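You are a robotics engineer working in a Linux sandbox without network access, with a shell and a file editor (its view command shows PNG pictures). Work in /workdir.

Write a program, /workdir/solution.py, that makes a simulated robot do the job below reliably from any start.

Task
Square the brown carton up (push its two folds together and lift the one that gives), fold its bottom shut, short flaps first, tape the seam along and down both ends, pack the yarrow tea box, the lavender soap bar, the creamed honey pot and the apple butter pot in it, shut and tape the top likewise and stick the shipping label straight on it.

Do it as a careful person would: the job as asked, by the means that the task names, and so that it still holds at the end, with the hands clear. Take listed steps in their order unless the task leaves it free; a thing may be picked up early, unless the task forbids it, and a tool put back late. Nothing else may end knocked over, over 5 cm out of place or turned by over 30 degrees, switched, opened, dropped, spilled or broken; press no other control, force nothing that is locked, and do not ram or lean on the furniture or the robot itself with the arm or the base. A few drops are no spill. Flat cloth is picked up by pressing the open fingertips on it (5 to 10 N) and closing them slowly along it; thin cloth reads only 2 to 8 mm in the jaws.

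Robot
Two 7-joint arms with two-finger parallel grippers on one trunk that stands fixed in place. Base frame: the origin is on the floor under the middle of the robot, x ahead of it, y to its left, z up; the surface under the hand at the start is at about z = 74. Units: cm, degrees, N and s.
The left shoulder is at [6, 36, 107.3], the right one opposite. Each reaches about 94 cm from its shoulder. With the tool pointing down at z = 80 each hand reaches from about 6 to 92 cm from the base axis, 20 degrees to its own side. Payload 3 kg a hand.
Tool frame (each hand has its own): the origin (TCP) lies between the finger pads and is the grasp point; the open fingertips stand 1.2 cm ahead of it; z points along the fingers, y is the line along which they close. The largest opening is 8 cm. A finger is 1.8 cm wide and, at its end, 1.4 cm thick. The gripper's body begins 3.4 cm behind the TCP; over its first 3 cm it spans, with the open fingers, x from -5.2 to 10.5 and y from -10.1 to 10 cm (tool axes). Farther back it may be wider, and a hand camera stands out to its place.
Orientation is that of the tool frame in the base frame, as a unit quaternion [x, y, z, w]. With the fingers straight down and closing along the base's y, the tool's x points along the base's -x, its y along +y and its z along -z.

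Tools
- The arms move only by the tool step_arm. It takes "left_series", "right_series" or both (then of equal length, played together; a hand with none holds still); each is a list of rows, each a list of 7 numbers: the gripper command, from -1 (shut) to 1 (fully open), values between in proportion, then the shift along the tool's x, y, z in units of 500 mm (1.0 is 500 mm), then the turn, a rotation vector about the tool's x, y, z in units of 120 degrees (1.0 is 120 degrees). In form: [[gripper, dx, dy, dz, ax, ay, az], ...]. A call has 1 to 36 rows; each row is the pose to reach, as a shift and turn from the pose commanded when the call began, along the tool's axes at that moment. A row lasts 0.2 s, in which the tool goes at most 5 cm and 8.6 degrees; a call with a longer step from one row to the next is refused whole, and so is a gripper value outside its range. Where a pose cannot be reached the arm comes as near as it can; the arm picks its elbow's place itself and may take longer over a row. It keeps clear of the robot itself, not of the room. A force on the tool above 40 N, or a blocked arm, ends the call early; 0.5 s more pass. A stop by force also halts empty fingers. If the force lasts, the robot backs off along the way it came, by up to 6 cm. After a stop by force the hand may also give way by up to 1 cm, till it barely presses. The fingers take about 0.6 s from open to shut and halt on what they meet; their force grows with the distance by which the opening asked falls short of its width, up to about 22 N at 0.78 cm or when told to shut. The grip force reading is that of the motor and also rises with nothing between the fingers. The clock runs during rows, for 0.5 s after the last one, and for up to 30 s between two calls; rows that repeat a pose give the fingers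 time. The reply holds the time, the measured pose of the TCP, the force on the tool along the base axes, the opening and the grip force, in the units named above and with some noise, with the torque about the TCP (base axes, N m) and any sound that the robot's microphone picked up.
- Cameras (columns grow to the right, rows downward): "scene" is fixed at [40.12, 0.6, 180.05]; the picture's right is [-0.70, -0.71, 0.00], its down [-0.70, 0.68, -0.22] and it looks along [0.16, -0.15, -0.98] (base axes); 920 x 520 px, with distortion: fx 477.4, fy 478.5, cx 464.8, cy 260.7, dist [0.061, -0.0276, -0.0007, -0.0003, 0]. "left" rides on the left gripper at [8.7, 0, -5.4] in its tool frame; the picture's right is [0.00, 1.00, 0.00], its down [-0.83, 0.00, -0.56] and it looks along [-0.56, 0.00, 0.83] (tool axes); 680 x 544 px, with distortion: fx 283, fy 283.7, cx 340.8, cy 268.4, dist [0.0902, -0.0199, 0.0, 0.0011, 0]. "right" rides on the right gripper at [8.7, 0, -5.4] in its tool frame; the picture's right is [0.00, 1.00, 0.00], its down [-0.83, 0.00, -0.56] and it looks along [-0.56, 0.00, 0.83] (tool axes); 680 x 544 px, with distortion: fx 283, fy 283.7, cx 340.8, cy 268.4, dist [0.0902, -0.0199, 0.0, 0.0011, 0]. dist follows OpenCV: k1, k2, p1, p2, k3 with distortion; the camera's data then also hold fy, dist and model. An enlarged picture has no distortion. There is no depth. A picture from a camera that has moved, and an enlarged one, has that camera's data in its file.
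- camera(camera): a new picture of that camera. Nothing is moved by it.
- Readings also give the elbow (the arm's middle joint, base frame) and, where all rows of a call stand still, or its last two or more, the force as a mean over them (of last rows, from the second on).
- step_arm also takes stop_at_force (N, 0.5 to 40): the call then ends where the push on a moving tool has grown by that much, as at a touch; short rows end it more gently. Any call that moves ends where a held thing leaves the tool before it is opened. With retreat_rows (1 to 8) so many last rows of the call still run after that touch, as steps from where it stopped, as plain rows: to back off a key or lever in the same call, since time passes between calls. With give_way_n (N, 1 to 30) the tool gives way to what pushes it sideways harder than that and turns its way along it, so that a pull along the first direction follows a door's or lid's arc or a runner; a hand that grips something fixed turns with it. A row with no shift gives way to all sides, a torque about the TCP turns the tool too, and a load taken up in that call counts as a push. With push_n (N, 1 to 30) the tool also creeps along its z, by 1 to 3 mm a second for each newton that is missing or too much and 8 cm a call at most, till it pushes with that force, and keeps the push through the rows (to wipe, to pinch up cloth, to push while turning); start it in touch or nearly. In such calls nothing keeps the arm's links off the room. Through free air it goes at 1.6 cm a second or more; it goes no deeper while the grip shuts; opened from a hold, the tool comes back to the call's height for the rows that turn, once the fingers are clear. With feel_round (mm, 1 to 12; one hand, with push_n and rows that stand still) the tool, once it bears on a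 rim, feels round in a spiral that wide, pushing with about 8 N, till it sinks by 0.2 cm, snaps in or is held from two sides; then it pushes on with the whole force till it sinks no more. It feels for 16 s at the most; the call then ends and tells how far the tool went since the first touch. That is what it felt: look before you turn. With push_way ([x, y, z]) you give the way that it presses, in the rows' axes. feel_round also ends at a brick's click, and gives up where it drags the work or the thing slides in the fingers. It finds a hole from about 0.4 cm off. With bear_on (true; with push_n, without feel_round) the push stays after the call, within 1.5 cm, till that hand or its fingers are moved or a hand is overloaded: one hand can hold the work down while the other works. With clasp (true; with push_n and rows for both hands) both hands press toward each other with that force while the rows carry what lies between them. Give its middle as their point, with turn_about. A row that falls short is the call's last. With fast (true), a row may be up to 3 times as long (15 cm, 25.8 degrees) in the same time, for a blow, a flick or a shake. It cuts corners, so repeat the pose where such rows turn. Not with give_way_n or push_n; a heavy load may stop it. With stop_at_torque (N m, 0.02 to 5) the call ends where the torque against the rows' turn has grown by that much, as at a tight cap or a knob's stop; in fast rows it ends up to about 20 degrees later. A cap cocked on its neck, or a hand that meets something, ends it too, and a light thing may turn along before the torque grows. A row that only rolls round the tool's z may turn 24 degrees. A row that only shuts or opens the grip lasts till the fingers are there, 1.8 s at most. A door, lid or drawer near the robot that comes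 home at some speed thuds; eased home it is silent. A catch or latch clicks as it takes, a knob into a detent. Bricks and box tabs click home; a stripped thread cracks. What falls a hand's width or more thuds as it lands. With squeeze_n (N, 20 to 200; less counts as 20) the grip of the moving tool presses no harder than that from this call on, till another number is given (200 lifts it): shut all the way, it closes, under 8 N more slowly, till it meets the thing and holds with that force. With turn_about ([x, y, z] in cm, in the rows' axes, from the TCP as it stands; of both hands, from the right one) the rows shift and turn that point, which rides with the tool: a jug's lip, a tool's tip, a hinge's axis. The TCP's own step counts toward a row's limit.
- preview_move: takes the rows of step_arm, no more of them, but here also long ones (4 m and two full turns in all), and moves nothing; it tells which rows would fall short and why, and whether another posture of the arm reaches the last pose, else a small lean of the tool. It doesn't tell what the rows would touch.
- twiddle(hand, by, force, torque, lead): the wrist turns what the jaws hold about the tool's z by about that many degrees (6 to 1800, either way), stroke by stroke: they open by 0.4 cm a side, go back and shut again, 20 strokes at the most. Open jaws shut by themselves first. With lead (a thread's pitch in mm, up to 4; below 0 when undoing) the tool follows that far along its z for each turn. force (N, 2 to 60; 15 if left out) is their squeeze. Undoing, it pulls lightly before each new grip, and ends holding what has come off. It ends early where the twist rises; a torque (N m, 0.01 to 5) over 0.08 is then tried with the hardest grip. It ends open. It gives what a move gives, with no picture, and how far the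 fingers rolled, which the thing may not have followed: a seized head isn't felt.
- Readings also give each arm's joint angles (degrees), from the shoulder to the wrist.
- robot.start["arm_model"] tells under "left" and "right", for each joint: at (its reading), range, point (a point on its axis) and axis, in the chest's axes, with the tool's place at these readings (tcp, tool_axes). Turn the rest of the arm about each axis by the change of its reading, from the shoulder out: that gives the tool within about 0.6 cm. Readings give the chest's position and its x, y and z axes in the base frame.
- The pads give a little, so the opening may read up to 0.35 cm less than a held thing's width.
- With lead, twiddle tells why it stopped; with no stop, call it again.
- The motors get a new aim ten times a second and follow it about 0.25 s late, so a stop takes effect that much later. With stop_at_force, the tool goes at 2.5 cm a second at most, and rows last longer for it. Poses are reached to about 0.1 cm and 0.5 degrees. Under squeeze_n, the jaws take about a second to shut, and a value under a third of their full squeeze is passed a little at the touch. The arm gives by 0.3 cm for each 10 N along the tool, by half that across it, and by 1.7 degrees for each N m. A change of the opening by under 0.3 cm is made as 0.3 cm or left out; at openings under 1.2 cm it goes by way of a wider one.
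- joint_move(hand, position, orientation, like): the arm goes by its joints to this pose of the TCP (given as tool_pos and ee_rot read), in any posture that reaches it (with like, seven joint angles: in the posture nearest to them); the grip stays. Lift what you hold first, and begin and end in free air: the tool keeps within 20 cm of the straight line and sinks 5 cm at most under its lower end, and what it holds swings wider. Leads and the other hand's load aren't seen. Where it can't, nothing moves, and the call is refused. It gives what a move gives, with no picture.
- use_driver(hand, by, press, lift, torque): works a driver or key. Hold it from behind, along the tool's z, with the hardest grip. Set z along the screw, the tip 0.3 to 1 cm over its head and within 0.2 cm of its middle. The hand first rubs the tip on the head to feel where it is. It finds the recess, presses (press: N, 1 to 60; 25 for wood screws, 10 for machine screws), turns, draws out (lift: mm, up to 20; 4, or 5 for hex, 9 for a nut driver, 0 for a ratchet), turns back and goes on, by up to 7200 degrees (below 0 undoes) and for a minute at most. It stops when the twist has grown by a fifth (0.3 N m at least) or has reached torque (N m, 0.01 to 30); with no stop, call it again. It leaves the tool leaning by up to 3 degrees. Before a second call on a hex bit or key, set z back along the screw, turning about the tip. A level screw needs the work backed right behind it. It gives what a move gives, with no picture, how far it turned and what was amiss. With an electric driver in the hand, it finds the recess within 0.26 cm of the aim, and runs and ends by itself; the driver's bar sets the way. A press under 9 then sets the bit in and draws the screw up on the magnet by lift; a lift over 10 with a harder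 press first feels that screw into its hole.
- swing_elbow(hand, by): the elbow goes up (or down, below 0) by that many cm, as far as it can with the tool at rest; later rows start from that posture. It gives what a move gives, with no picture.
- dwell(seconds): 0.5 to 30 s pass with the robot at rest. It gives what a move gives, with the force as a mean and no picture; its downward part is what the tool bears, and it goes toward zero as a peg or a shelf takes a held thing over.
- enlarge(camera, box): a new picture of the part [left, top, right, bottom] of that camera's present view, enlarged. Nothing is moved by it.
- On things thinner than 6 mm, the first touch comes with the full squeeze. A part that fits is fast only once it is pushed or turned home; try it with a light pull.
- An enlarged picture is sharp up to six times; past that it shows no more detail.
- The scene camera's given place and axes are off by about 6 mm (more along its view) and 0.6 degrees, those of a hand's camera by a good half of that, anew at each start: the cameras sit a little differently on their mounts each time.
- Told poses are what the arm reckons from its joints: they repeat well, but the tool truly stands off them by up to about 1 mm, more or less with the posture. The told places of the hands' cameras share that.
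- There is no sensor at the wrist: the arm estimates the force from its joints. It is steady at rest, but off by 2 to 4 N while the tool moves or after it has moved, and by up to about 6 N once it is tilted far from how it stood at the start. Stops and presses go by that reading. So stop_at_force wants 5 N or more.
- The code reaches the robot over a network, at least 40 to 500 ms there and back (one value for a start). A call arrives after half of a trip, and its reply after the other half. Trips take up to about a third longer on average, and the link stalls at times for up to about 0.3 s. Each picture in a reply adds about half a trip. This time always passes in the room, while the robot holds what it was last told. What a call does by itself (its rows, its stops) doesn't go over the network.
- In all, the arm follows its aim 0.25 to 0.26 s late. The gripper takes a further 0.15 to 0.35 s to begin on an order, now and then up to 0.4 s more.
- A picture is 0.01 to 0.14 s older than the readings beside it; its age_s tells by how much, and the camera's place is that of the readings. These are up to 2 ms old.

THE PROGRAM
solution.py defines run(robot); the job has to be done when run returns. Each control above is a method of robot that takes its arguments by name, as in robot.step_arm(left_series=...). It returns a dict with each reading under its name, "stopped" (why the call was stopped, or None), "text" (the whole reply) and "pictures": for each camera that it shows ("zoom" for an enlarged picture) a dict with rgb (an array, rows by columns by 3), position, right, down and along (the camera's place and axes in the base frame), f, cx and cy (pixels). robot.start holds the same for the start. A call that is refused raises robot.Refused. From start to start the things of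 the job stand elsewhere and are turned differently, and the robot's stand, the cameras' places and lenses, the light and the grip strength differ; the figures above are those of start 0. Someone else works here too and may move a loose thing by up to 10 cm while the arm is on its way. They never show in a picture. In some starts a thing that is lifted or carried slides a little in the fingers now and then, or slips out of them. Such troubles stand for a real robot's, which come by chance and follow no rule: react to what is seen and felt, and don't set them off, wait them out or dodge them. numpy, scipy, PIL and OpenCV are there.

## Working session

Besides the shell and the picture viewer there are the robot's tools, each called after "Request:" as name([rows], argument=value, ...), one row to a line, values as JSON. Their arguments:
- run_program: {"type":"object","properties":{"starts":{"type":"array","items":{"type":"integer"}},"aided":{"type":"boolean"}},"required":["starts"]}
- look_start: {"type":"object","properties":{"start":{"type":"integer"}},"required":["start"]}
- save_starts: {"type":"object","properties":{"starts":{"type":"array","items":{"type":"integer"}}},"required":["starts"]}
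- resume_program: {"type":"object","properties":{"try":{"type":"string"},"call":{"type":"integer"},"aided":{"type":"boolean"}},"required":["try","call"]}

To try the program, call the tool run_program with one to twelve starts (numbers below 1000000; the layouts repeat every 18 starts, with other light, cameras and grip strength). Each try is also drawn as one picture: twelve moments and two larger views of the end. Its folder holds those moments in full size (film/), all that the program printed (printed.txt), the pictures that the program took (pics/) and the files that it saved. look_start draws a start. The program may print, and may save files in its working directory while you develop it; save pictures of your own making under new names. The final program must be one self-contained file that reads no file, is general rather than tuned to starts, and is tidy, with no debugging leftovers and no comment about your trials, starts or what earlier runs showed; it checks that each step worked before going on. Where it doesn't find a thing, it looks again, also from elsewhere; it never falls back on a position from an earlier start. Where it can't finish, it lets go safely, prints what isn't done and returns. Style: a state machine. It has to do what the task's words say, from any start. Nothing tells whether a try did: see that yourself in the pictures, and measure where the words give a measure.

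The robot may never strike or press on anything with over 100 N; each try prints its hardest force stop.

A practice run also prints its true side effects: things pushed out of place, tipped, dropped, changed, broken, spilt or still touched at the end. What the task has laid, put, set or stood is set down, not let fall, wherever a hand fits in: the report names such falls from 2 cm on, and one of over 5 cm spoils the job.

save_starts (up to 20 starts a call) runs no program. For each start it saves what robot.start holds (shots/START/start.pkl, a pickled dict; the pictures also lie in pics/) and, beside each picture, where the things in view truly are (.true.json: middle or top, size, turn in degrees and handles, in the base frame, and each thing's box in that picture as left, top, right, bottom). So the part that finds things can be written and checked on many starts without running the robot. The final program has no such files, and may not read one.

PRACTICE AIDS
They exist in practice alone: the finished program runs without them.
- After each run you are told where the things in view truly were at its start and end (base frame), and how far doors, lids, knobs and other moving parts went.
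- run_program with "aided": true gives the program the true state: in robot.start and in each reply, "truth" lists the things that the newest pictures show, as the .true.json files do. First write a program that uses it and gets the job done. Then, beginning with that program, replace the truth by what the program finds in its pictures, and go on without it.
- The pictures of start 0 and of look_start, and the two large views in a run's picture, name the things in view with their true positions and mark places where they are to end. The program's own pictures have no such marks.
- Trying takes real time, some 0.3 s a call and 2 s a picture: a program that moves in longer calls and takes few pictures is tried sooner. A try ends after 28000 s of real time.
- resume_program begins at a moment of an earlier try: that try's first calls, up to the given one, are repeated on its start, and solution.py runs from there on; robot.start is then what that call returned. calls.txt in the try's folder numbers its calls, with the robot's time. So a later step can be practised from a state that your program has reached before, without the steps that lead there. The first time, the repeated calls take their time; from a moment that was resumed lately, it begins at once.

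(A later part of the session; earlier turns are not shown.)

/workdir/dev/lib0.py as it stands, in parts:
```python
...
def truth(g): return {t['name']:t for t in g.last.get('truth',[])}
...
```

```bash
cd /workdir; cat dev/lib0.py; cat solution.py; ls runs; ls runs/012_start11
```

```text
import numpy as np, cv2, json, pickle
from scipy.spatial.transform import Rotation as Rot, Slerp

def unit(v):
    v=np.asarray(v,float); return v/np.linalg.norm(v)
def frame(z,y=None,x=None):
    z=unit(z)
    if y is not None:
        y=np.asarray(y,float); y=unit(y-z*(y@z)); x=np.cross(y,z)
    else:
        x=np.asarray(x,float); x=unit(x-z*(x@z)); y=np.cross(z,x)
    return np.column_stack([x,y,z])
def rot(axis,deg): return Rot.from_rotvec(unit(axis)*np.radians(deg)).as_matrix()
DOWN=frame([0,0,-1],y=[0,1,0])
def down(yaw): return rot([0,0,1],yaw)@DOWN

class Rig:
    def __init__(s,robot):
        s.r=robot; s.last=robot.start
        s.cmd={h:s.pose(h) for h in('left','right')}
        s.grip={h:(1.0 if s.last[h+'_width']>7.9 else s.last[h+'_width']/4-1) for h in('left','right')}
    def pose(s,h):
        return np.array(s.last[h+'_tool_pos'],float),Rot.from_quat(s.last[h+'_ee_rot']).as_matrix()
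    def path(s,h,wps,v=4.5,w=8.0):
        p0,R0=s.cmd[h]; out=[]
        for p,R in wps:
            p=np.asarray(p,float); R=R0 if R is None else R
            rv=Rot.from_matrix(R0.T@R).as_rotvec()
            n=max(1,int(np.ceil(max(np.linalg.norm(p-p0)/v,np.degrees(np.linalg.norm(rv))/w))))
            for k in range(1,n+1):
                out.append((p0+(p-p0)*k/n,R0@Rot.from_rotvec(rv*k/n).as_matrix()))
            p0,R0=p,R
        return out
    def play(s,paths,grip=None,**kw):
        n=max(len(v) for v in paths.values())
        for h in paths:
            paths[h]=paths[h]+[paths[h][-1]]*(n-len(paths[h]))
            if grip and h in grip: s.grip[h]=grip[h]
        for i in range(0,n,36):
            a={}
            for h,pp in paths.items():
                p0,R0=s.cmd[h]
                a[h+'_series']=[[float(s.grip[h])]+list(map(float,R0.T@(p-p0)/50))+list(map(float,np.degrees(Rot.from_matrix(R0.T@R).as_rotvec())/120)) for p,R in pp[i:i+36]]
            s.last=s.r.step_arm(**a,**kw)
            for h,pp in paths.items():
                s.cmd[h]=pp[i:i+36][-1] if not s.last['stopped'] else s.pose(h)
            if s.last['stopped']:
                print('STOPPED',s.last['stopped']); break
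        return s.last
    def go(s,h,p,R=None,grip=None,v=4.5,w=8.0,**kw):
        return s.play({h:s.path(h,[(p,R)],v,w)},grip=None if grip is None else {h:grip},**kw)
    def jm(s,h,p,R,**kw):
        s.last=s.r.joint_move(hand=h,position=list(map(float,p)),orientation=list(map(float,Rot.from_matrix(R).as_quat())),**kw)
        s.cmd[h]=s.pose(h)
    def show(s,tag=''):
        L=s.last
        print(tag,'t',L['t'],*[f"\n   {h}: p={L[h+'_tool_pos']} cmd={np.round(s.cmd[h][0],2).tolist()} F={L[h+'_ft_force']} M={L[h+'_moment']} w={L[h+'_width']} gf={L[h+'_finger_force']} q={L[h+'_joint angles']}" for h in('left','right')])
    def snap(s,cam,name=None,box=None):
        r=s.r.camera(camera=cam) if box is None else s.r.enlarge(camera=cam,box=box)
        pic=r['pictures'][cam if box is None else 'zoom']
        if name:
            cv2.imwrite(name+'.png',pic['rgb'][:,:,::-1])
            pickle.dump({k:v for k,v in pic.items() if k!='rgb'},open(name+'.pkl','wb'))
        return pic
def campose(eye,target,up=(0,0,1)):
    """tool pose so that the hand camera stands at eye and looks at target; picture-down is 'up' in the world"""
    al=unit(np.array(target,float)-eye); u=np.array(up,float); dn=unit(u-al*(u@al)); rt=np.cross(dn,al)
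    Cw=np.column_stack([rt,dn,al])
    Ct=np.column_stack([[0,1,0],unit([-0.8277,0,-0.5612]),unit([-0.5612,0,0.8277])])
    R=Cw@Ct.T
    return np.array(eye,float)-R@np.array([8.7,0,-5.4]),R
def proj(pic,P):
    d=np.asarray(P,float)-pic['position']; return np.array([pic['cx']+pic['f']*(d@pic['right'])/(d@pic['along']),pic['cy']+pic['f']*(d@pic['down'])/(d@pic['along'])])
def zoomat(g,h,P,half,name):
    pic=g.snap(h,name); u,v=proj(pic,P); H,W=pic['rgb'].shape[:2]
    u=np.clip(u,half,W-half); v=np.clip(v,half*.8,H-half*.8)
    g.snap(h,name+'_z',box=[int(u-half),int(v-half*.8),int(u+half),int(v+half*.8)])
def truth(g): return {t['name']:t for t in g.last.get('truth',[])}
def angles(g):
    return ' '.join(f"{n.replace('brown carton ','').replace(' flap','').replace('bottom','B').replace('top','T').replace(' ','')}={t['now']:.0f}" for n,t in sorted(truth(g).items()) if 'now' in t)
Z=np.array([0,0,1.])
def carton(g):
    T=truth(g); c=np.array(T['brown carton']['centre']); yaw=T['brown carton']['yaw']
    e=rot(Z,yaw)@[1,0,0]; return c,e,np.cross(Z,e)
def hold(g,hands=('left','right'),n=3):
    return g.play({h:[g.cmd[h]]*n for h in hands})
def FF(g): return f"FL {g.last['left_ft_force']} FR {g.last['right_ft_force']}"
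import sys; sys.path.insert(0,'/workdir/dev')
from lib0 import *
def run(robot):
    g=Rig(robot)
    P=np.array([52,-25,100.])
    p,R=campose(np.array([52,12,106.]),P+[0,0,6])
    g.play({'left':g.path('left',[(p,R)]),'right':g.path('right',[(P,DOWN)])})
    g.snap('left','a'); g.snap('left','az',box=[220,150,460,342])
    g.go('right',P,down(90)); g.snap('left','bz',box=[220,150,460,342])
    g.go('right',P,down(90),grip=-1); hold(g,['right'],5); g.snap('left','cz',box=[280,248,400,344])
    g.go('right',P,down(180)); g.snap('left','dz',box=[220,150,460,342])
    print(g.last['right_tool_pos'],g.last['right_joint angles'])
002_start5
003_start8
004_start8
005_start8
006_start10
007_start10
008_start0
008_start1
008_start2
008_start3
008_start4
008_start5
009_start11
010_start11
011_start11
012_start11
a.pkl
a.png
az.pkl
az.png
bz.pkl
bz.png
calls.txt
cz.pkl
cz.png
dz.pkl
dz.png
film
film.png
pics
printed.txt
solution.py
```

```bash
cd /workdir; cat dev/mont.py; cat dev/kin.py; python3 dev/mont.py /tmp/m.png 2 680 runs/012_start11/az.png@ runs/012_start11/bz.png@ runs/012_start11/cz.png@ runs/012_start11/dz.png@
```

```text
import sys,cv2,numpy as np
# usage: mont.py out cols width files...
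out,cols,w=sys.argv[1],int(sys.argv[2]),int(sys.argv[3]); ims=[]
for f in sys.argv[4:]:
    r=f.endswith('@'); f=f.rstrip('@')
    im=cv2.imread(f)
    if r: im=cv2.rotate(im,cv2.ROTATE_180)
    im=cv2.resize(im,(w,int(im.shape[0]*w/im.shape[1])),interpolation=cv2.INTER_AREA if im.shape[1]>w else cv2.INTER_CUBIC)
    cv2.putText(im,f.split('/')[-1][:-4],(5,18),0,0.6,(0,255,0),2); ims.append(im)
H=max(i.shape[0] for i in ims)
ims=[np.pad(i,((0,H-i.shape[0]),(0,0),(0,0))) for i in ims]
while len(ims)%cols: ims.append(np.zeros_like(ims[0]))
cv2.imwrite(out,np.vstack([np.hstack(ims[i:i+cols]) for i in range(0,len(ims),cols)]))
import numpy as np, pickle
from scipy.spatial.transform import Rotation as Rot
def axrot(a,t):
    K=np.array([[0,-a[2],a[1]],[a[2],0,-a[0]],[-a[1],a[0],0]])
    return np.eye(3)+np.sin(t)*K+(1-np.cos(t))*K@K
class Arm:
    def __init__(s,m,chest=(0,0,107.3)):
        s.q0=np.radians(m['at']); s.lim=np.radians(m['range']); s.P=np.array(m['point'])+chest; s.A=np.array(m['axis']); s.A/=np.linalg.norm(s.A,axis=1)[:,None]
        s.tcp=np.array(m['tcp'])+chest; s.R0=np.array(m['tool_axes']).T
    def fk(s,q,full=False):
        R=np.eye(3); t=np.zeros(3); P=[];A=[]
        for i in range(7):
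            P.append(R@s.P[i]+t); A.append(R@s.A[i])
            Ri=axrot(s.A[i],q[i]-s.q0[i]); t=t+R@(s.P[i]-Ri@s.P[i]); R=R@Ri
        p=R@s.tcp+t; Rt=R@s.R0
        return (p,Rt,np.array(P),np.array(A)) if full else (p,Rt)
    def ik(s,p,R,q,iters=60,qn=None,margin=3):
        q=np.array(q,float); lo=s.lim[:,0]+np.radians(margin); hi=s.lim[:,1]-np.radians(margin)
        for k in range(iters):
            pp,RR,P,A=s.fk(q,True)
            e=np.r_[(p-pp)/30,Rot.from_matrix(R@RR.T).as_rotvec()]
            if np.linalg.norm(e)<2e-4 and (qn is None or k>8): break
            J=np.vstack([np.cross(A,pp-P).T/30,A.T])
            w=np.ones(7)
            for _ in range(3):
                Jw=J*w; Ji=Jw.T@np.linalg.inv(Jw@Jw.T+1e-3*np.eye(6))
                dq=Ji@e
                if qn is not None and k<iters-10: dq+=(np.diag(w)-Ji@Jw)@(0.1*(qn-q))
                bad=((q+dq<lo)&(dq<0)|(q+dq>hi)&(dq>0))&(w>0)
                if not bad.any(): break
                w[bad]=0
            m=np.abs(dq).max()
            if m>0.3: dq*=0.3/m
            q=np.clip(q+dq,lo,hi)
        pp,RR=s.fk(q)
        return q,np.linalg.norm(p-pp),np.degrees(np.linalg.norm(Rot.from_matrix(R@RR.T).as_rotvec()))
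def arms():
    s=pickle.load(open('/workdir/shots/0/start.pkl','rb'))
    return {h:Arm(s['arm_model'][h]) for h in('left','right')}
if __name__=='__main__':
    A=arms(); np.set_printoptions(precision=2,suppress=True)
    print(A['right'].fk(np.radians([4.4, 13.6, 8.7, 108.7, -10.3, 38.2, 19.3])))
    print(A['left'].fk(np.radians([21.3, -2.0, 7.4, 128.4, 0.3, 53.5, 28.5])))
    for h in A: print(h,*A[h].fk(np.zeros(7),True),sep='\n')
```

View /tmp/m.png

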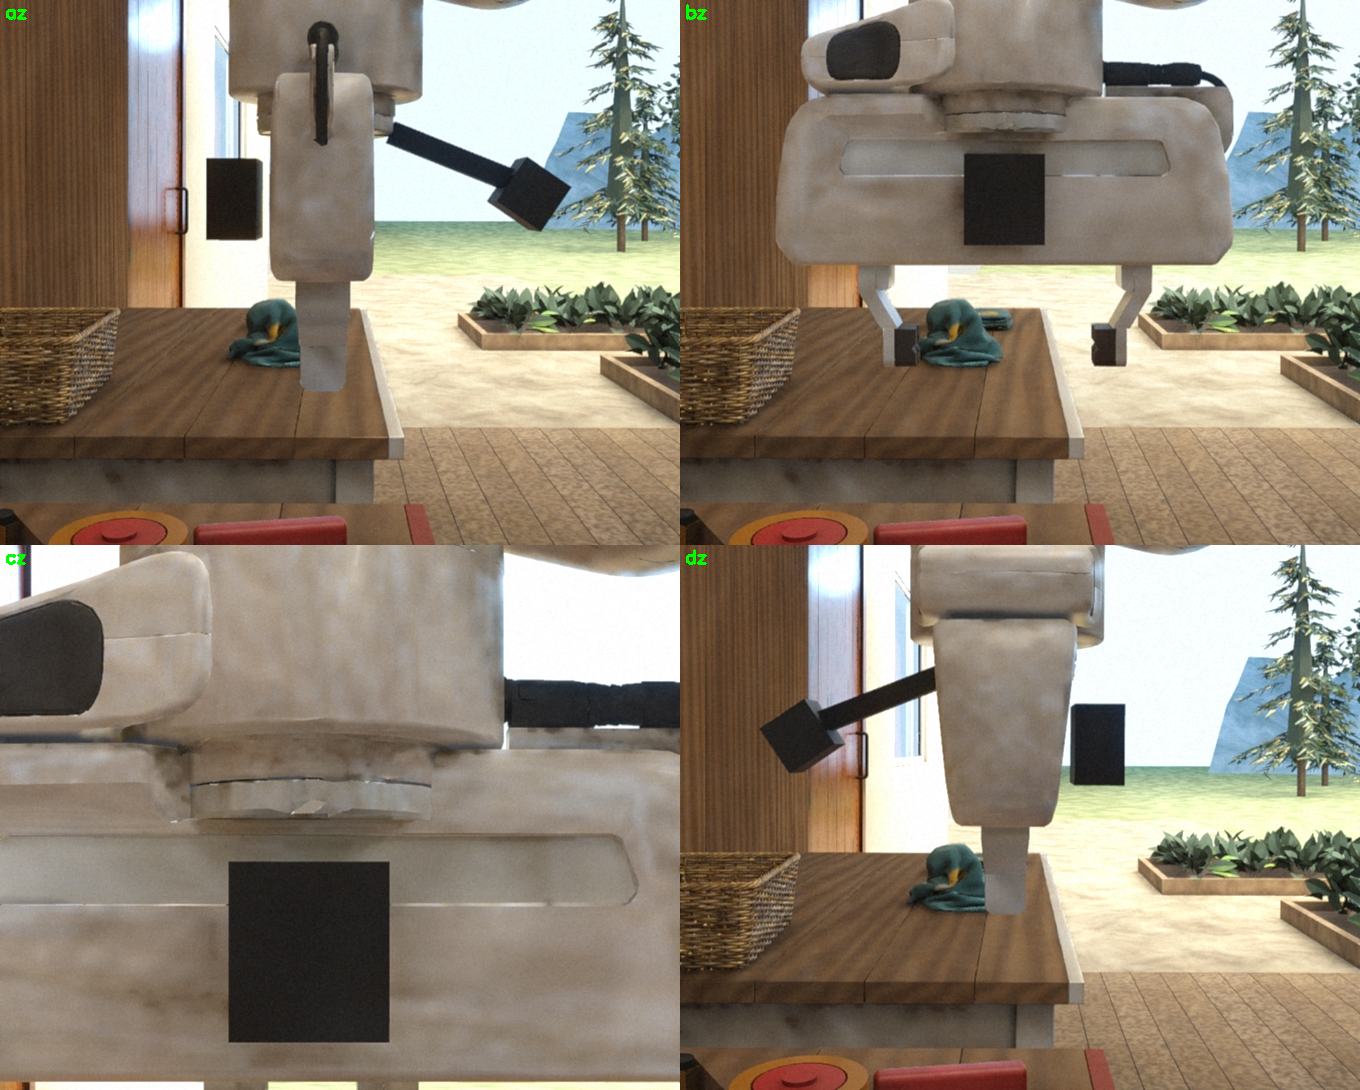

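View /workdir/start0/pics/000_scene.png

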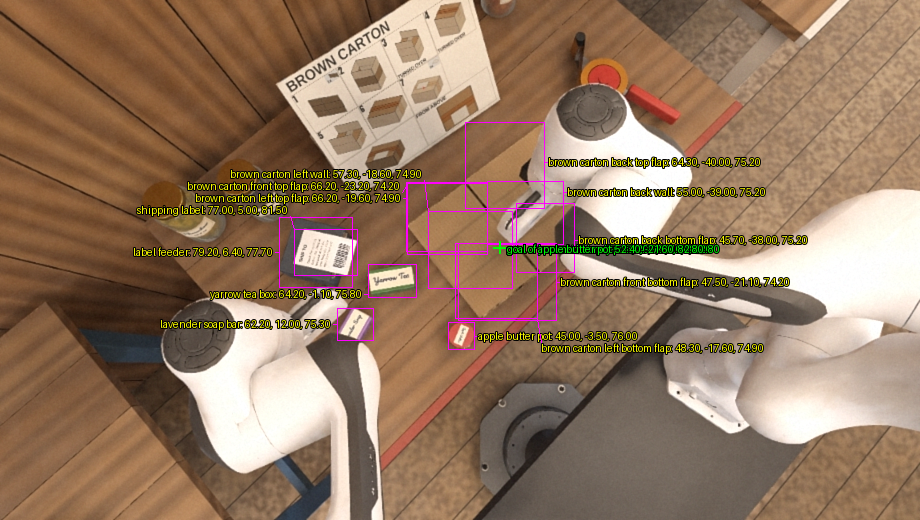

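```bash
cd /workdir
python3 - <<'E'
import json,glob
T={}
for f in glob.glob('shots/0/pics/*.true.json'):
    d=json.load(open(f)); 
    print(f,type(d), (list(d.keys()) if isinstance(d,dict) else len(d)))
d=json.load(open(glob.glob('shots/0/pics/*scene*.true.json')[0]))
L=d if isinstance(d,list) else d['things']
for t in L: print({k:v for k,v in t.items() if k!='box'})
E
```

```text
shots/0/pics/000_scene.true.json <class 'dict'> ['time_s', 'things']
shots/0/pics/000_right.true.json <class 'dict'> ['time_s', 'things']
shots/0/pics/000_left.true.json <class 'dict'> ['time_s', 'things']
{'name': 'brown carton', 'centre': [56.9, -22.1, 74.2], 'size': [24.0, 10.1, 0.4], 'yaw': -96.0, 'tilt': 0, 'foot_top_z': [74.0, 74.3]}
{'name': 'yarrow tea box', 'centre': [64.2, -1.1, 75.8], 'size': [9.5, 5.2, 3.6], 'yaw': -124.0, 'tilt': 0, 'foot_top_z': [74.0, 77.6]}
{'name': 'brown carton inside', 'top': [52.4, -21.6, 82.8], 'size': [22.8, 15.8], 'yaw': -96.0}
{'name': 'lavender soap bar', 'centre': [62.2, 12.0, 75.3], 'size': [8.0, 5.0, 2.6], 'yaw': -72.0, 'tilt': 0, 'foot_top_z': [74.0, 76.6]}
{'name': 'creamed honey pot', 'centre': [52.8, 21.2, 76.0], 'size': [5.4, 5.4, 4.1], 'yaw': 30.0, 'tilt': 0, 'foot_top_z': [74.0, 78.1]}
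{'name': 'apple butter pot', 'centre': [45.0, -3.5, 76.0], 'size': [5.4, 5.4, 4.1], 'yaw': 113.0, 'tilt': 0, 'foot_top_z': [74.0, 78.1]}
{'name': 'shipping label', 'centre': [77.0, 5.0, 81.5], 'size': [7.6, 11.4, 0.0], 'yaw': -57.0, 'tilt': 0, 'foot_top_z': [81.4, 81.6]}
{'name': 'brown carton front bottom flap', 'centre': [47.5, -21.1, 74.2], 'handles': [[44.5, -16.8, 74.2]], 'moves': 'turns', 'axis': [0.11, 0.99, 0.0], 'pivot': [51.8, -21.6, 74.2], 'now': 0.0, 'shut_open': [90.0, 0.0]}
{'name': 'brown carton left bottom flap', 'centre': [48.3, -17.6, 74.9], 'handles': [[44.6, -20.0, 75.0]], 'moves': 'turns', 'axis': [-0.11, -0.99, 0.03], 'pivot': [52.6, -18.1, 74.9], 'now': 0.0, 'shut_open': [90.0, 0.0]}
{'name': 'brown carton back bottom flap', 'centre': [45.7, -38.0, 75.2], 'handles': [[41.8, -41.5, 75.2]], 'moves': 'turns', 'axis': [-0.11, -0.99, 0.0], 'pivot': [50.0, -38.5, 75.2], 'now': 0.0, 'shut_open': [90.0, 0.0]}
{'name': 'brown carton left wall', 'centre': [57.3, -18.6, 74.9], 'moves': 'turns', 'axis': [-0.99, 0.11, 0.0], 'pivot': [56.3, -27.1, 75.0], 'now': 2.0, 'shut_open': [90.0, 0.0]}
{'name': 'brown carton back wall', 'centre': [55.0, -39.0, 75.2], 'moves': 'turns', 'axis': [-0.99, 0.11, 0.0], 'pivot': [53.7, -50.9, 75.0], 'now': 178.0, 'shut_open': [90.0, 0.0]}
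{'name': 'label feeder', 'centre': [79.2, 6.4, 77.7], 'size': [12.0, 11.8, 7.5], 'yaw': -57.0, 'tilt': 0, 'foot_top_z': [74.0, 81.5]}
{'name': 'brown carton left top flap', 'centre': [66.2, -19.6, 74.9], 'handles': [[69.6, -20.0, 74.9]], 'moves': 'turns', 'axis': [0.11, 0.99, -0.03], 'pivot': [61.9, -19.2, 74.9], 'now': 0.0, 'shut_open': [90.0, 0.0]}
{'name': 'brown carton front top flap', 'centre': [66.2, -23.2, 74.2], 'handles': [[69.6, -23.5, 74.2]], 'moves': 'turns', 'axis': [-0.11, -0.99, 0.0], 'pivot': [61.9, -22.7, 74.2], 'now': 0.0, 'shut_open': [90.0, 0.0]}
{'name': 'brown carton back top flap', 'centre': [64.3, -40.0, 75.2], 'handles': [[67.8, -40.4, 75.2]], 'moves': 'turns', 'axis': [0.11, 0.99, 0.0], 'pivot': [60.0, -39.6, 75.2], 'now': 0.0, 'shut_open': [90.0, 0.0]}
```

```bash
cd /workdir; cat > dev/layouts.py <<'E'
import json,glob,numpy as np,cv2,pickle
def load(k):
    T={}
    for f in glob.glob(f'/workdir/shots/{k}/pics/*.true.json'):
        for t in json.load(open(f))['things']: T[t['name']]=t
    return T
if __name__=='__main__':
    tiles=[]
    for k in range(18):
        T=load(k); S=2.9; im=np.full((270,400,3),255,np.uint8)
        def px(x,y): return (int((45-y)*S),int((120-x)*S))
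        def rect(c,s,yaw,col):
            a=np.radians(yaw); e=np.array([np.cos(a),np.sin(a)]); f=np.array([-e[1],e[0]])
            P=[np.array(c[:2])+e*i*s[0]/2+f*j*s[1]/2 for i,j in((1,1),(1,-1),(-1,-1),(-1,1))]
            cv2.polylines(im,[np.array([px(*p) for p in P])],True,col,1,cv2.LINE_AA)
        for x in range(30,121,10): cv2.line(im,px(x,45),px(x,-95),(225,225,225) if x!=60 else (170,170,170))
        for y in range(-90,41,10): cv2.line(im,px(30,y),px(120,y),(225,225,225) if y else (170,170,170))
        row=[k]
        for n,t in T.items():
            if n=='brown carton':
                a=np.radians(t['yaw']); c=np.array(t['centre'][:2])+8.5*np.array([np.cos(a),np.sin(a)]); rect(c,(41,27.4),t['yaw'],(0,80,160)); row+=['carton',t['centre'][:2],t['yaw']]
            elif 'carton' in n: continue
            elif 'size' in t and 'centre' in t:
                rect(t['centre'],t['size'],t['yaw'],(0,0,255) if 'gun' in n else (0,130,0) if 'pot' in n or 'box' in n or 'bar' in n else (150,0,0))
                if 'gun' in n: cv2.line(im,px(t['centre'][0]-24,45),px(t['centre'][0]-24,-95),(0,0,255)); row+=['gun',t['centre'][:2]]
        cv2.putText(im,str(k),(5,15),0,.5,(0,0,0)); tiles.append(im); print(*row, [n for n in T if 'carton' not in n and not any(w in n for w in('pot','box','bar','label','gun'))])
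    cv2.imwrite('/tmp/m.png',np.vstack([np.hstack(tiles[i:i+4]+[np.zeros_like(im)]*(4-len(tiles[i:i+4]))) for i in range(0,18,4)]))
E
python3 dev/layouts.py
```

```text
0 carton [56.9, -22.1] -96.0 []
1 carton [51.5, -18.8] -82.0 ['jar of damsons']
2 carton [55.7, -20.6] -87.0 []
3 carton [56.2, -19.3] -70.0 []
4 carton [51.6, -9.9] -91.0 []
5 carton [71.5, -13.3] -92.0 []
6 carton [58.3, -18.2] -88.0 []
7 carton [61.9, -14.5] -79.0 []
8 carton [56.8, -24.2] -90.0 []
9 carton [64.8, -23.2] -110.0 []
10 carton [51.9, -9.3] -76.0 []
11 carton [58.7, -9.7] -85.0 []
12 carton [56.0, -21.5] -90.0 []
13 carton [59.0, -11.0] -104.0 []
14 carton [66.5, -24.7] -113.0 []
15 carton [64.6, -17.6] -88.0 []
16 carton [55.4, -15.6] -78.0 []
17 carton [55.4, -20.5] -72.0 []
```

View /tmp/m.png

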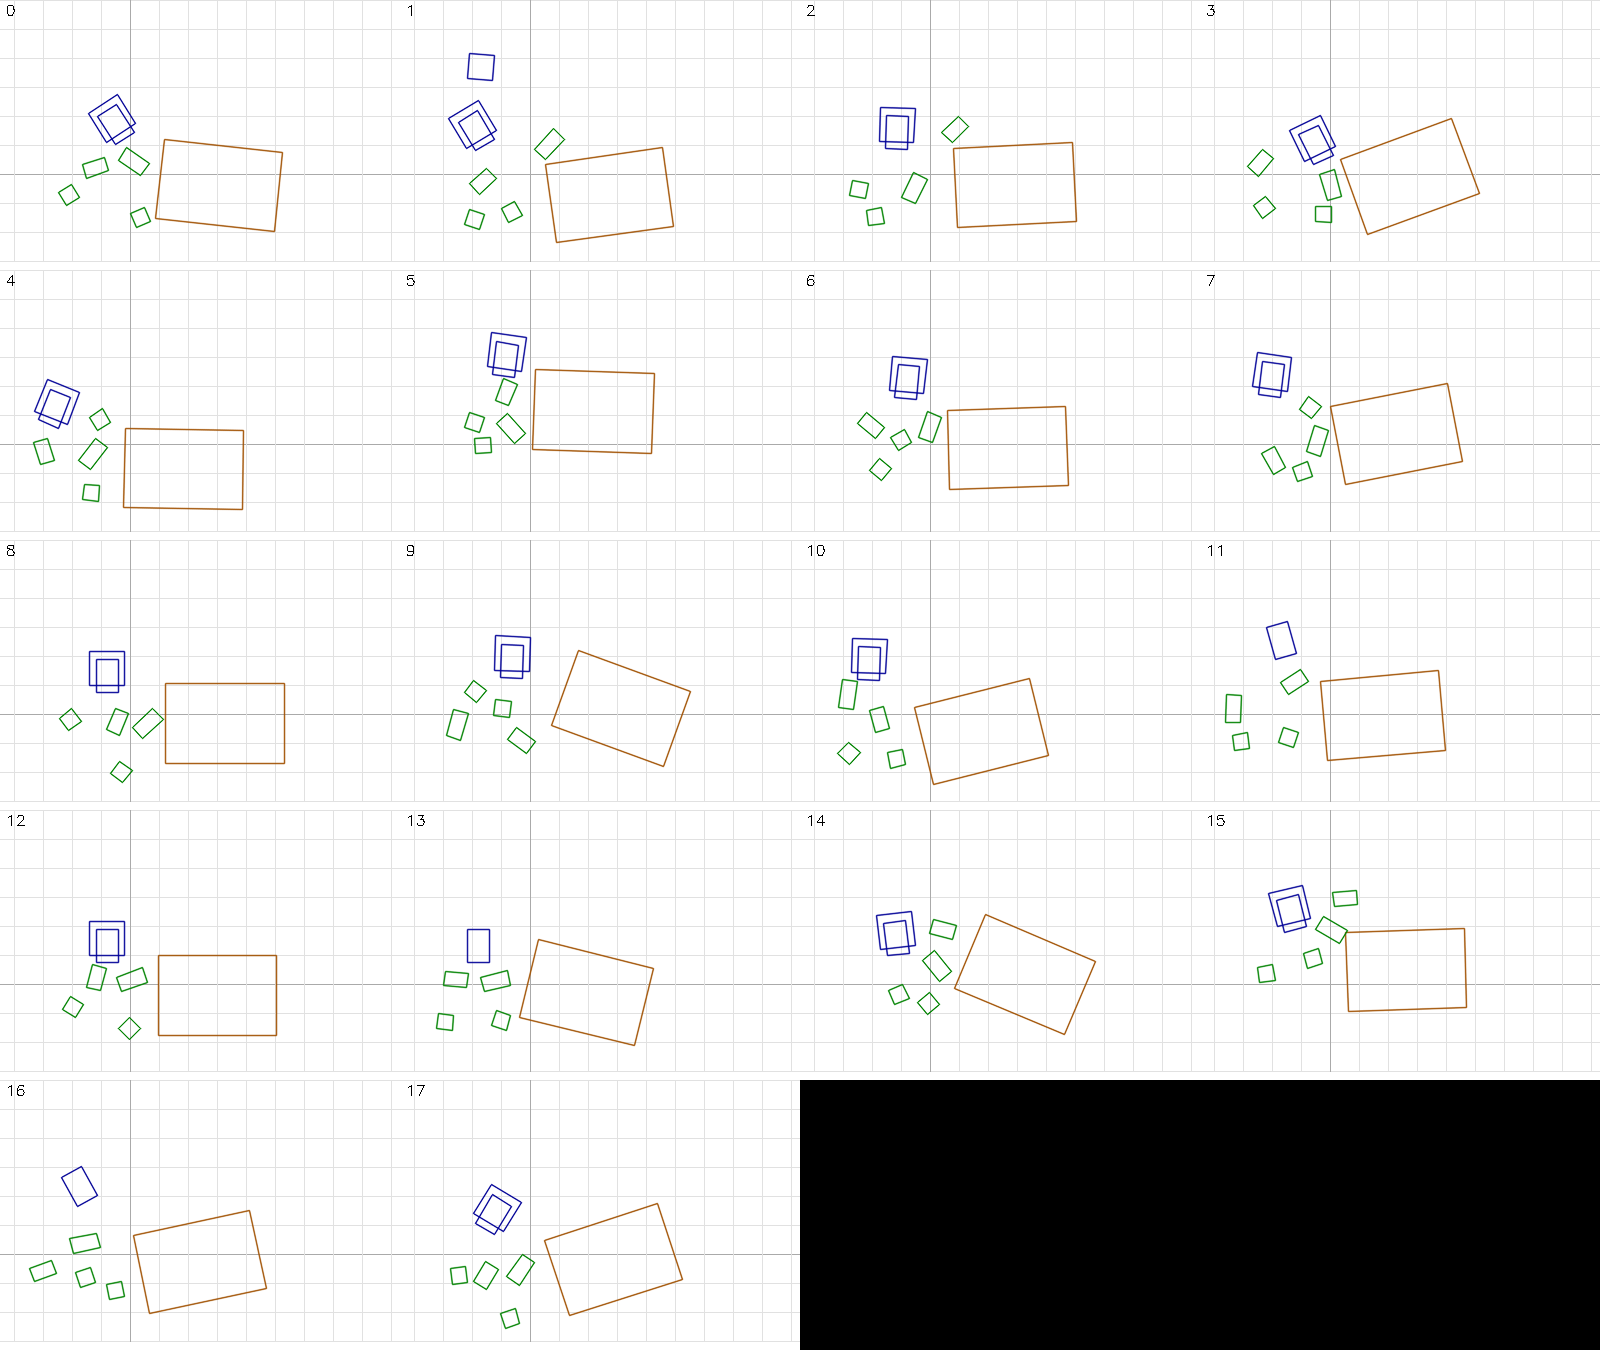

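```bash
cd /workdir; ls runs/00[3-7]*/*.png runs/009*/*.png runs/010*/*.png | tr '\n' ' '; cat runs/011_start11/solution.py; cat runs/008_start0/truth.json | head -c 300; for k in 0 1 2 3 4 5; do python3 - <<E
import json
T=json.load(open('/workdir/runs/008_start$k/truth.json'))
T=T if isinstance(T,dict) else {t['name']:t for t in T}
print($k,[(n,t.get('centre'),t.get('yaw')) for n,t in T.items() if 'gun' in n or 'leaf' in n or 'jar' in n])
E
done
```

```text
runs/003_start8/film.png runs/003_start8/gun.png runs/003_start8/leaf.png runs/003_start8/leaf_z.png runs/003_start8/scene1.png runs/004_start8/cart_r.png runs/004_start8/cart_r_z.png runs/004_start8/feed.png runs/004_start8/feed_l.png runs/004_start8/feed_l_z.png runs/004_start8/feed_z.png runs/004_start8/film.png runs/004_start8/gun_fl.png runs/004_start8/gun_fl_z.png runs/004_start8/gun_l.png runs/004_start8/gun_l_z.png runs/004_start8/gun_r.png runs/004_start8/gun_r_z.png runs/004_start8/gun_top.png runs/004_start8/gun_top2.png runs/004_start8/gun_top2_z.png runs/004_start8/gun_top_z.png runs/004_start8/leaf1.png runs/004_start8/leaf2.png runs/004_start8/leaf3.png runs/005_start8/above.png runs/005_start8/film.png runs/005_start8/held.png runs/005_start8/lifted.png runs/005_start8/r1.png runs/005_start8/sc1.png runs/005_start8/sc2.png runs/005_start8/v1.png runs/005_start8/v1_z.png runs/005_start8/v2.png runs/005_start8/v2_z.png runs/005_start8/v3.png runs/005_start8/v3_z.png runs/005_start8/v4.png runs/005_start8/v4_z.png runs/006_start10/film.png runs/006_start10/h0.png runs/007_start10/film.png runs/007_start10/h0.png runs/007_start10/h0_z.png runs/007_start10/h1.png runs/007_start10/h1_z.png runs/007_start10/h2.png runs/007_start10/h2_z.png runs/007_start10/h3.png runs/007_start10/h3_z.png runs/007_start10/s0.png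 runs/007_start10/s0_z.png runs/007_start10/s1.png runs/007_start10/s1_z.png runs/007_start10/s2.png runs/007_start10/s2_z.png runs/007_start10/whole.png runs/007_start10/whole_z.png runs/009_start11/film.png runs/009_start11/l1.png runs/009_start11/r0.png runs/009_start11/r1.png runs/009_start11/s0.png runs/009_start11/s1.png runs/009_start11/s2.png runs/010_start11/film.png runs/010_start11/l0.png runs/010_start11/lz.png runs/010_start11/lz_z.png runs/010_start11/r0.png import sys; sys.path.insert(0,'/workdir/dev')
from lib0 import *
def run(robot):
    g=Rig(robot)
    c,e,f=carton(g); c[2]=74
    RL=frame(-Z+0.12*e,x=-e)
    RR=frame(-Z+0.05*e,x=-e)
    tipL=np.array([-0.9,0,1.2]); tipR=np.array([0.9,0,1.2])
    hA,hC=0.25,0.4
    A=c-12*e; C=c+29*e
    pl=A-0.4*e+Z*hA-RL@tipL; pr=C+0.4*e+Z*hC-RR@tipR
    g.play({'left':g.path('left',[(pl+Z*12,RL)]),'right':g.path('right',[(pr+Z*12,RR)])},grip={'left':0.3,'right':0.3})
    g.play({'left':g.path('left',[(pl,RL)],v=2),'right':g.path('right',[(pr,RR)],v=2)}); hold(g)
    def rep(tag):
        T=truth(g); print(tag,FF(g),'dev',np.round((g.pose('left')[0]-pl)@e,2),np.round((g.pose('right')[0]-g.cmd['right'][0])@e,2),T['brown carton left wall']['now'],T['brown carton']['centre'],T['brown carton']['tilt'])
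        return T['brown carton left wall']['now']
    for d,h in ((1.5,0),(1.9,0.7),(2.3,1.4),(2.7,2.1),(3.1,2.8),(3.5,3.5),(3.9,4.2)):
        g.go('right',pr-d*e+h*Z,RR,v=0.3); hold(g)
        a=rep((d,h))
        if a>6: break
    def arc(t): 
        t=np.radians(t); return pr-1.0*e-17*(1-np.cos(t))*e+17*(np.sin(t)-0.035)*Z+0.35*np.sin(t)*e
    for t in (25,30,35,40,45,50):
        g.go('right',arc(t),RR,v=0.5); hold(g); rep(t)
    g.snap('left','l1'); g.snap('right','r1');g.snap('scene','s1')
    for t in (45,40,35,30,25,20):
        g.go('right',arc(t)+0.3*e,RR,v=0.5); hold(g); rep(t)
    g.go('right',arc(20)+e*3,RR,v=1); rep('off')
    robot.dwell(seconds=10); hold(g); rep('later'); print(angles(g))
{"brown carton": {"name": "brown carton", "centre": [56.9, -22.1, 74.2], "size": [24.0, 10.1, 0.4], "yaw": -96.0, "tilt": 0, "foot_top_z": [74.0, 74.3]}, "yarrow tea box": {"name": "yarrow tea box", "centre": [64.2, -1.1, 75.8], "size": [9.5, 5.2, 3.6], "yaw": -124.0, "tilt": 0, "foot_top_z": [74.0,0 [('red tape gun', [60.4, -69.6, 76.9], 10.0), ('carton leaflet', [91.2, -30.1, 87.3], -98.0)]
1 [('red tape gun', [60.4, -59.6, 76.9], 10.0), ('carton leaflet', [91.0, -26.4, 87.3], -93.0)]
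2 [('red tape gun', [60.4, -69.6, 76.9], 10.0)]
3 [('red tape gun', [60.4, -64.6, 76.9], 10.0)]
4 [('red tape gun', [60.4, -59.6, 76.9], 10.0), ('carton leaflet', [82.0, -25.4, 87.3], -105.0)]
5 [('red tape gun', [75.4, -64.6, 76.9], 10.0)]
```

```bash
cd /workdir; python3 dev/mont.py /tmp/m.png 2 680 runs/004_start8/gun_top_z.png runs/004_start8/gun_top2_z.png runs/005_start8/v1_z.png@ runs/005_start8/v3_z.png@
```

```text
(no output)
```

View /tmp/m.png

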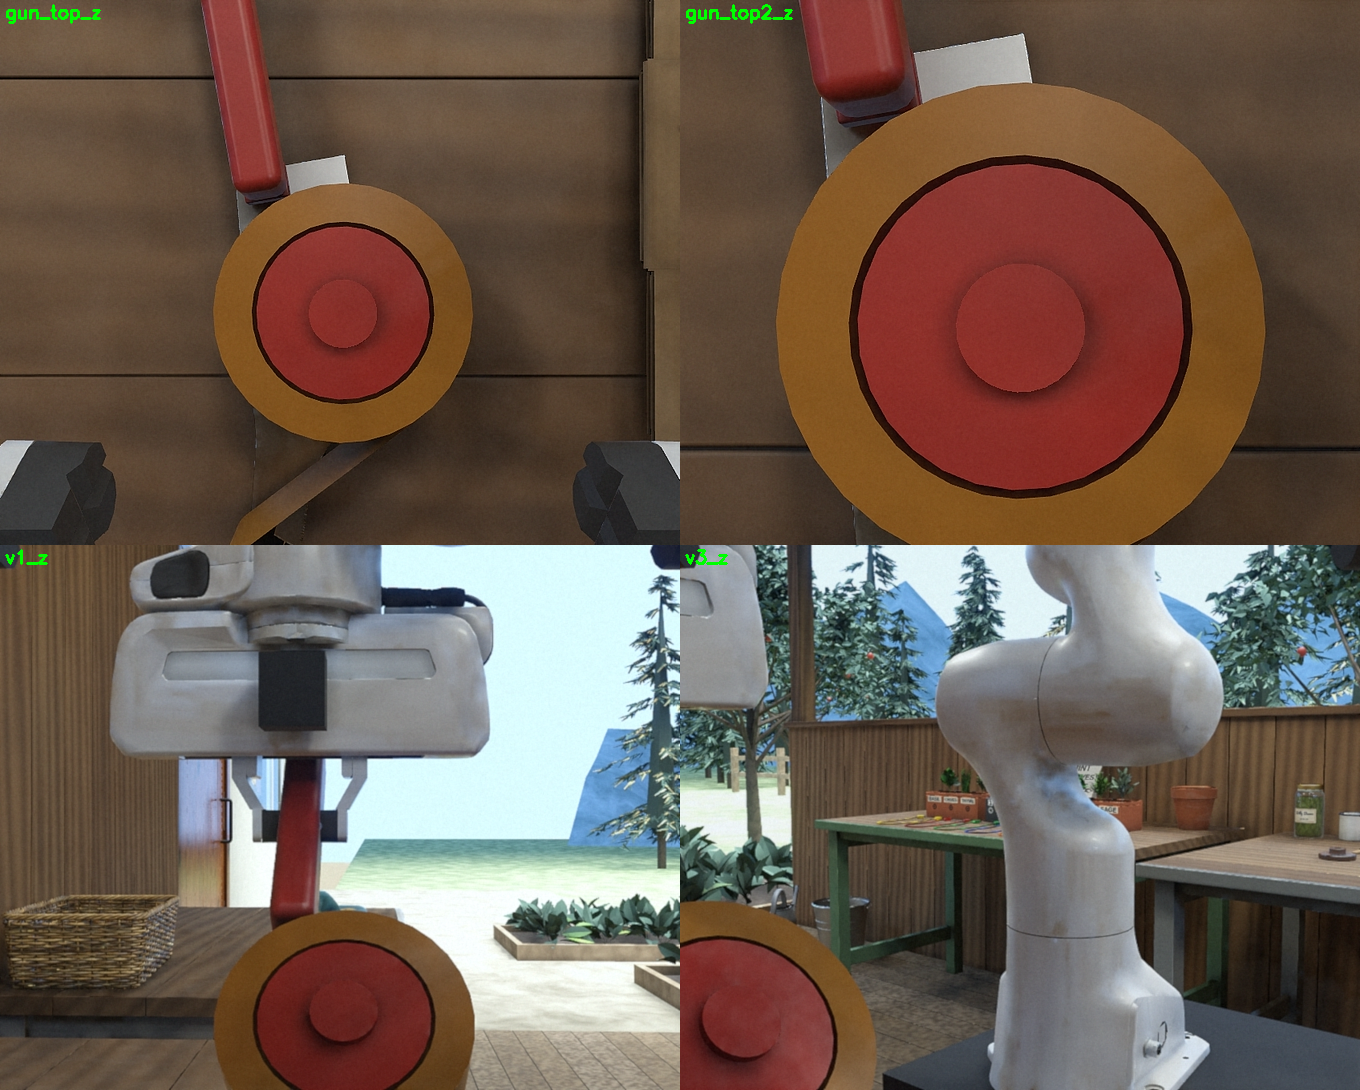

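```bash
cd /workdir; python3 dev/mont.py /tmp/m.png 2 680 runs/007_start10/h0_z.png runs/007_start10/h1_z.png runs/007_start10/whole_z.png runs/007_start10/s1_z.png@
```

```text
(no output)
```

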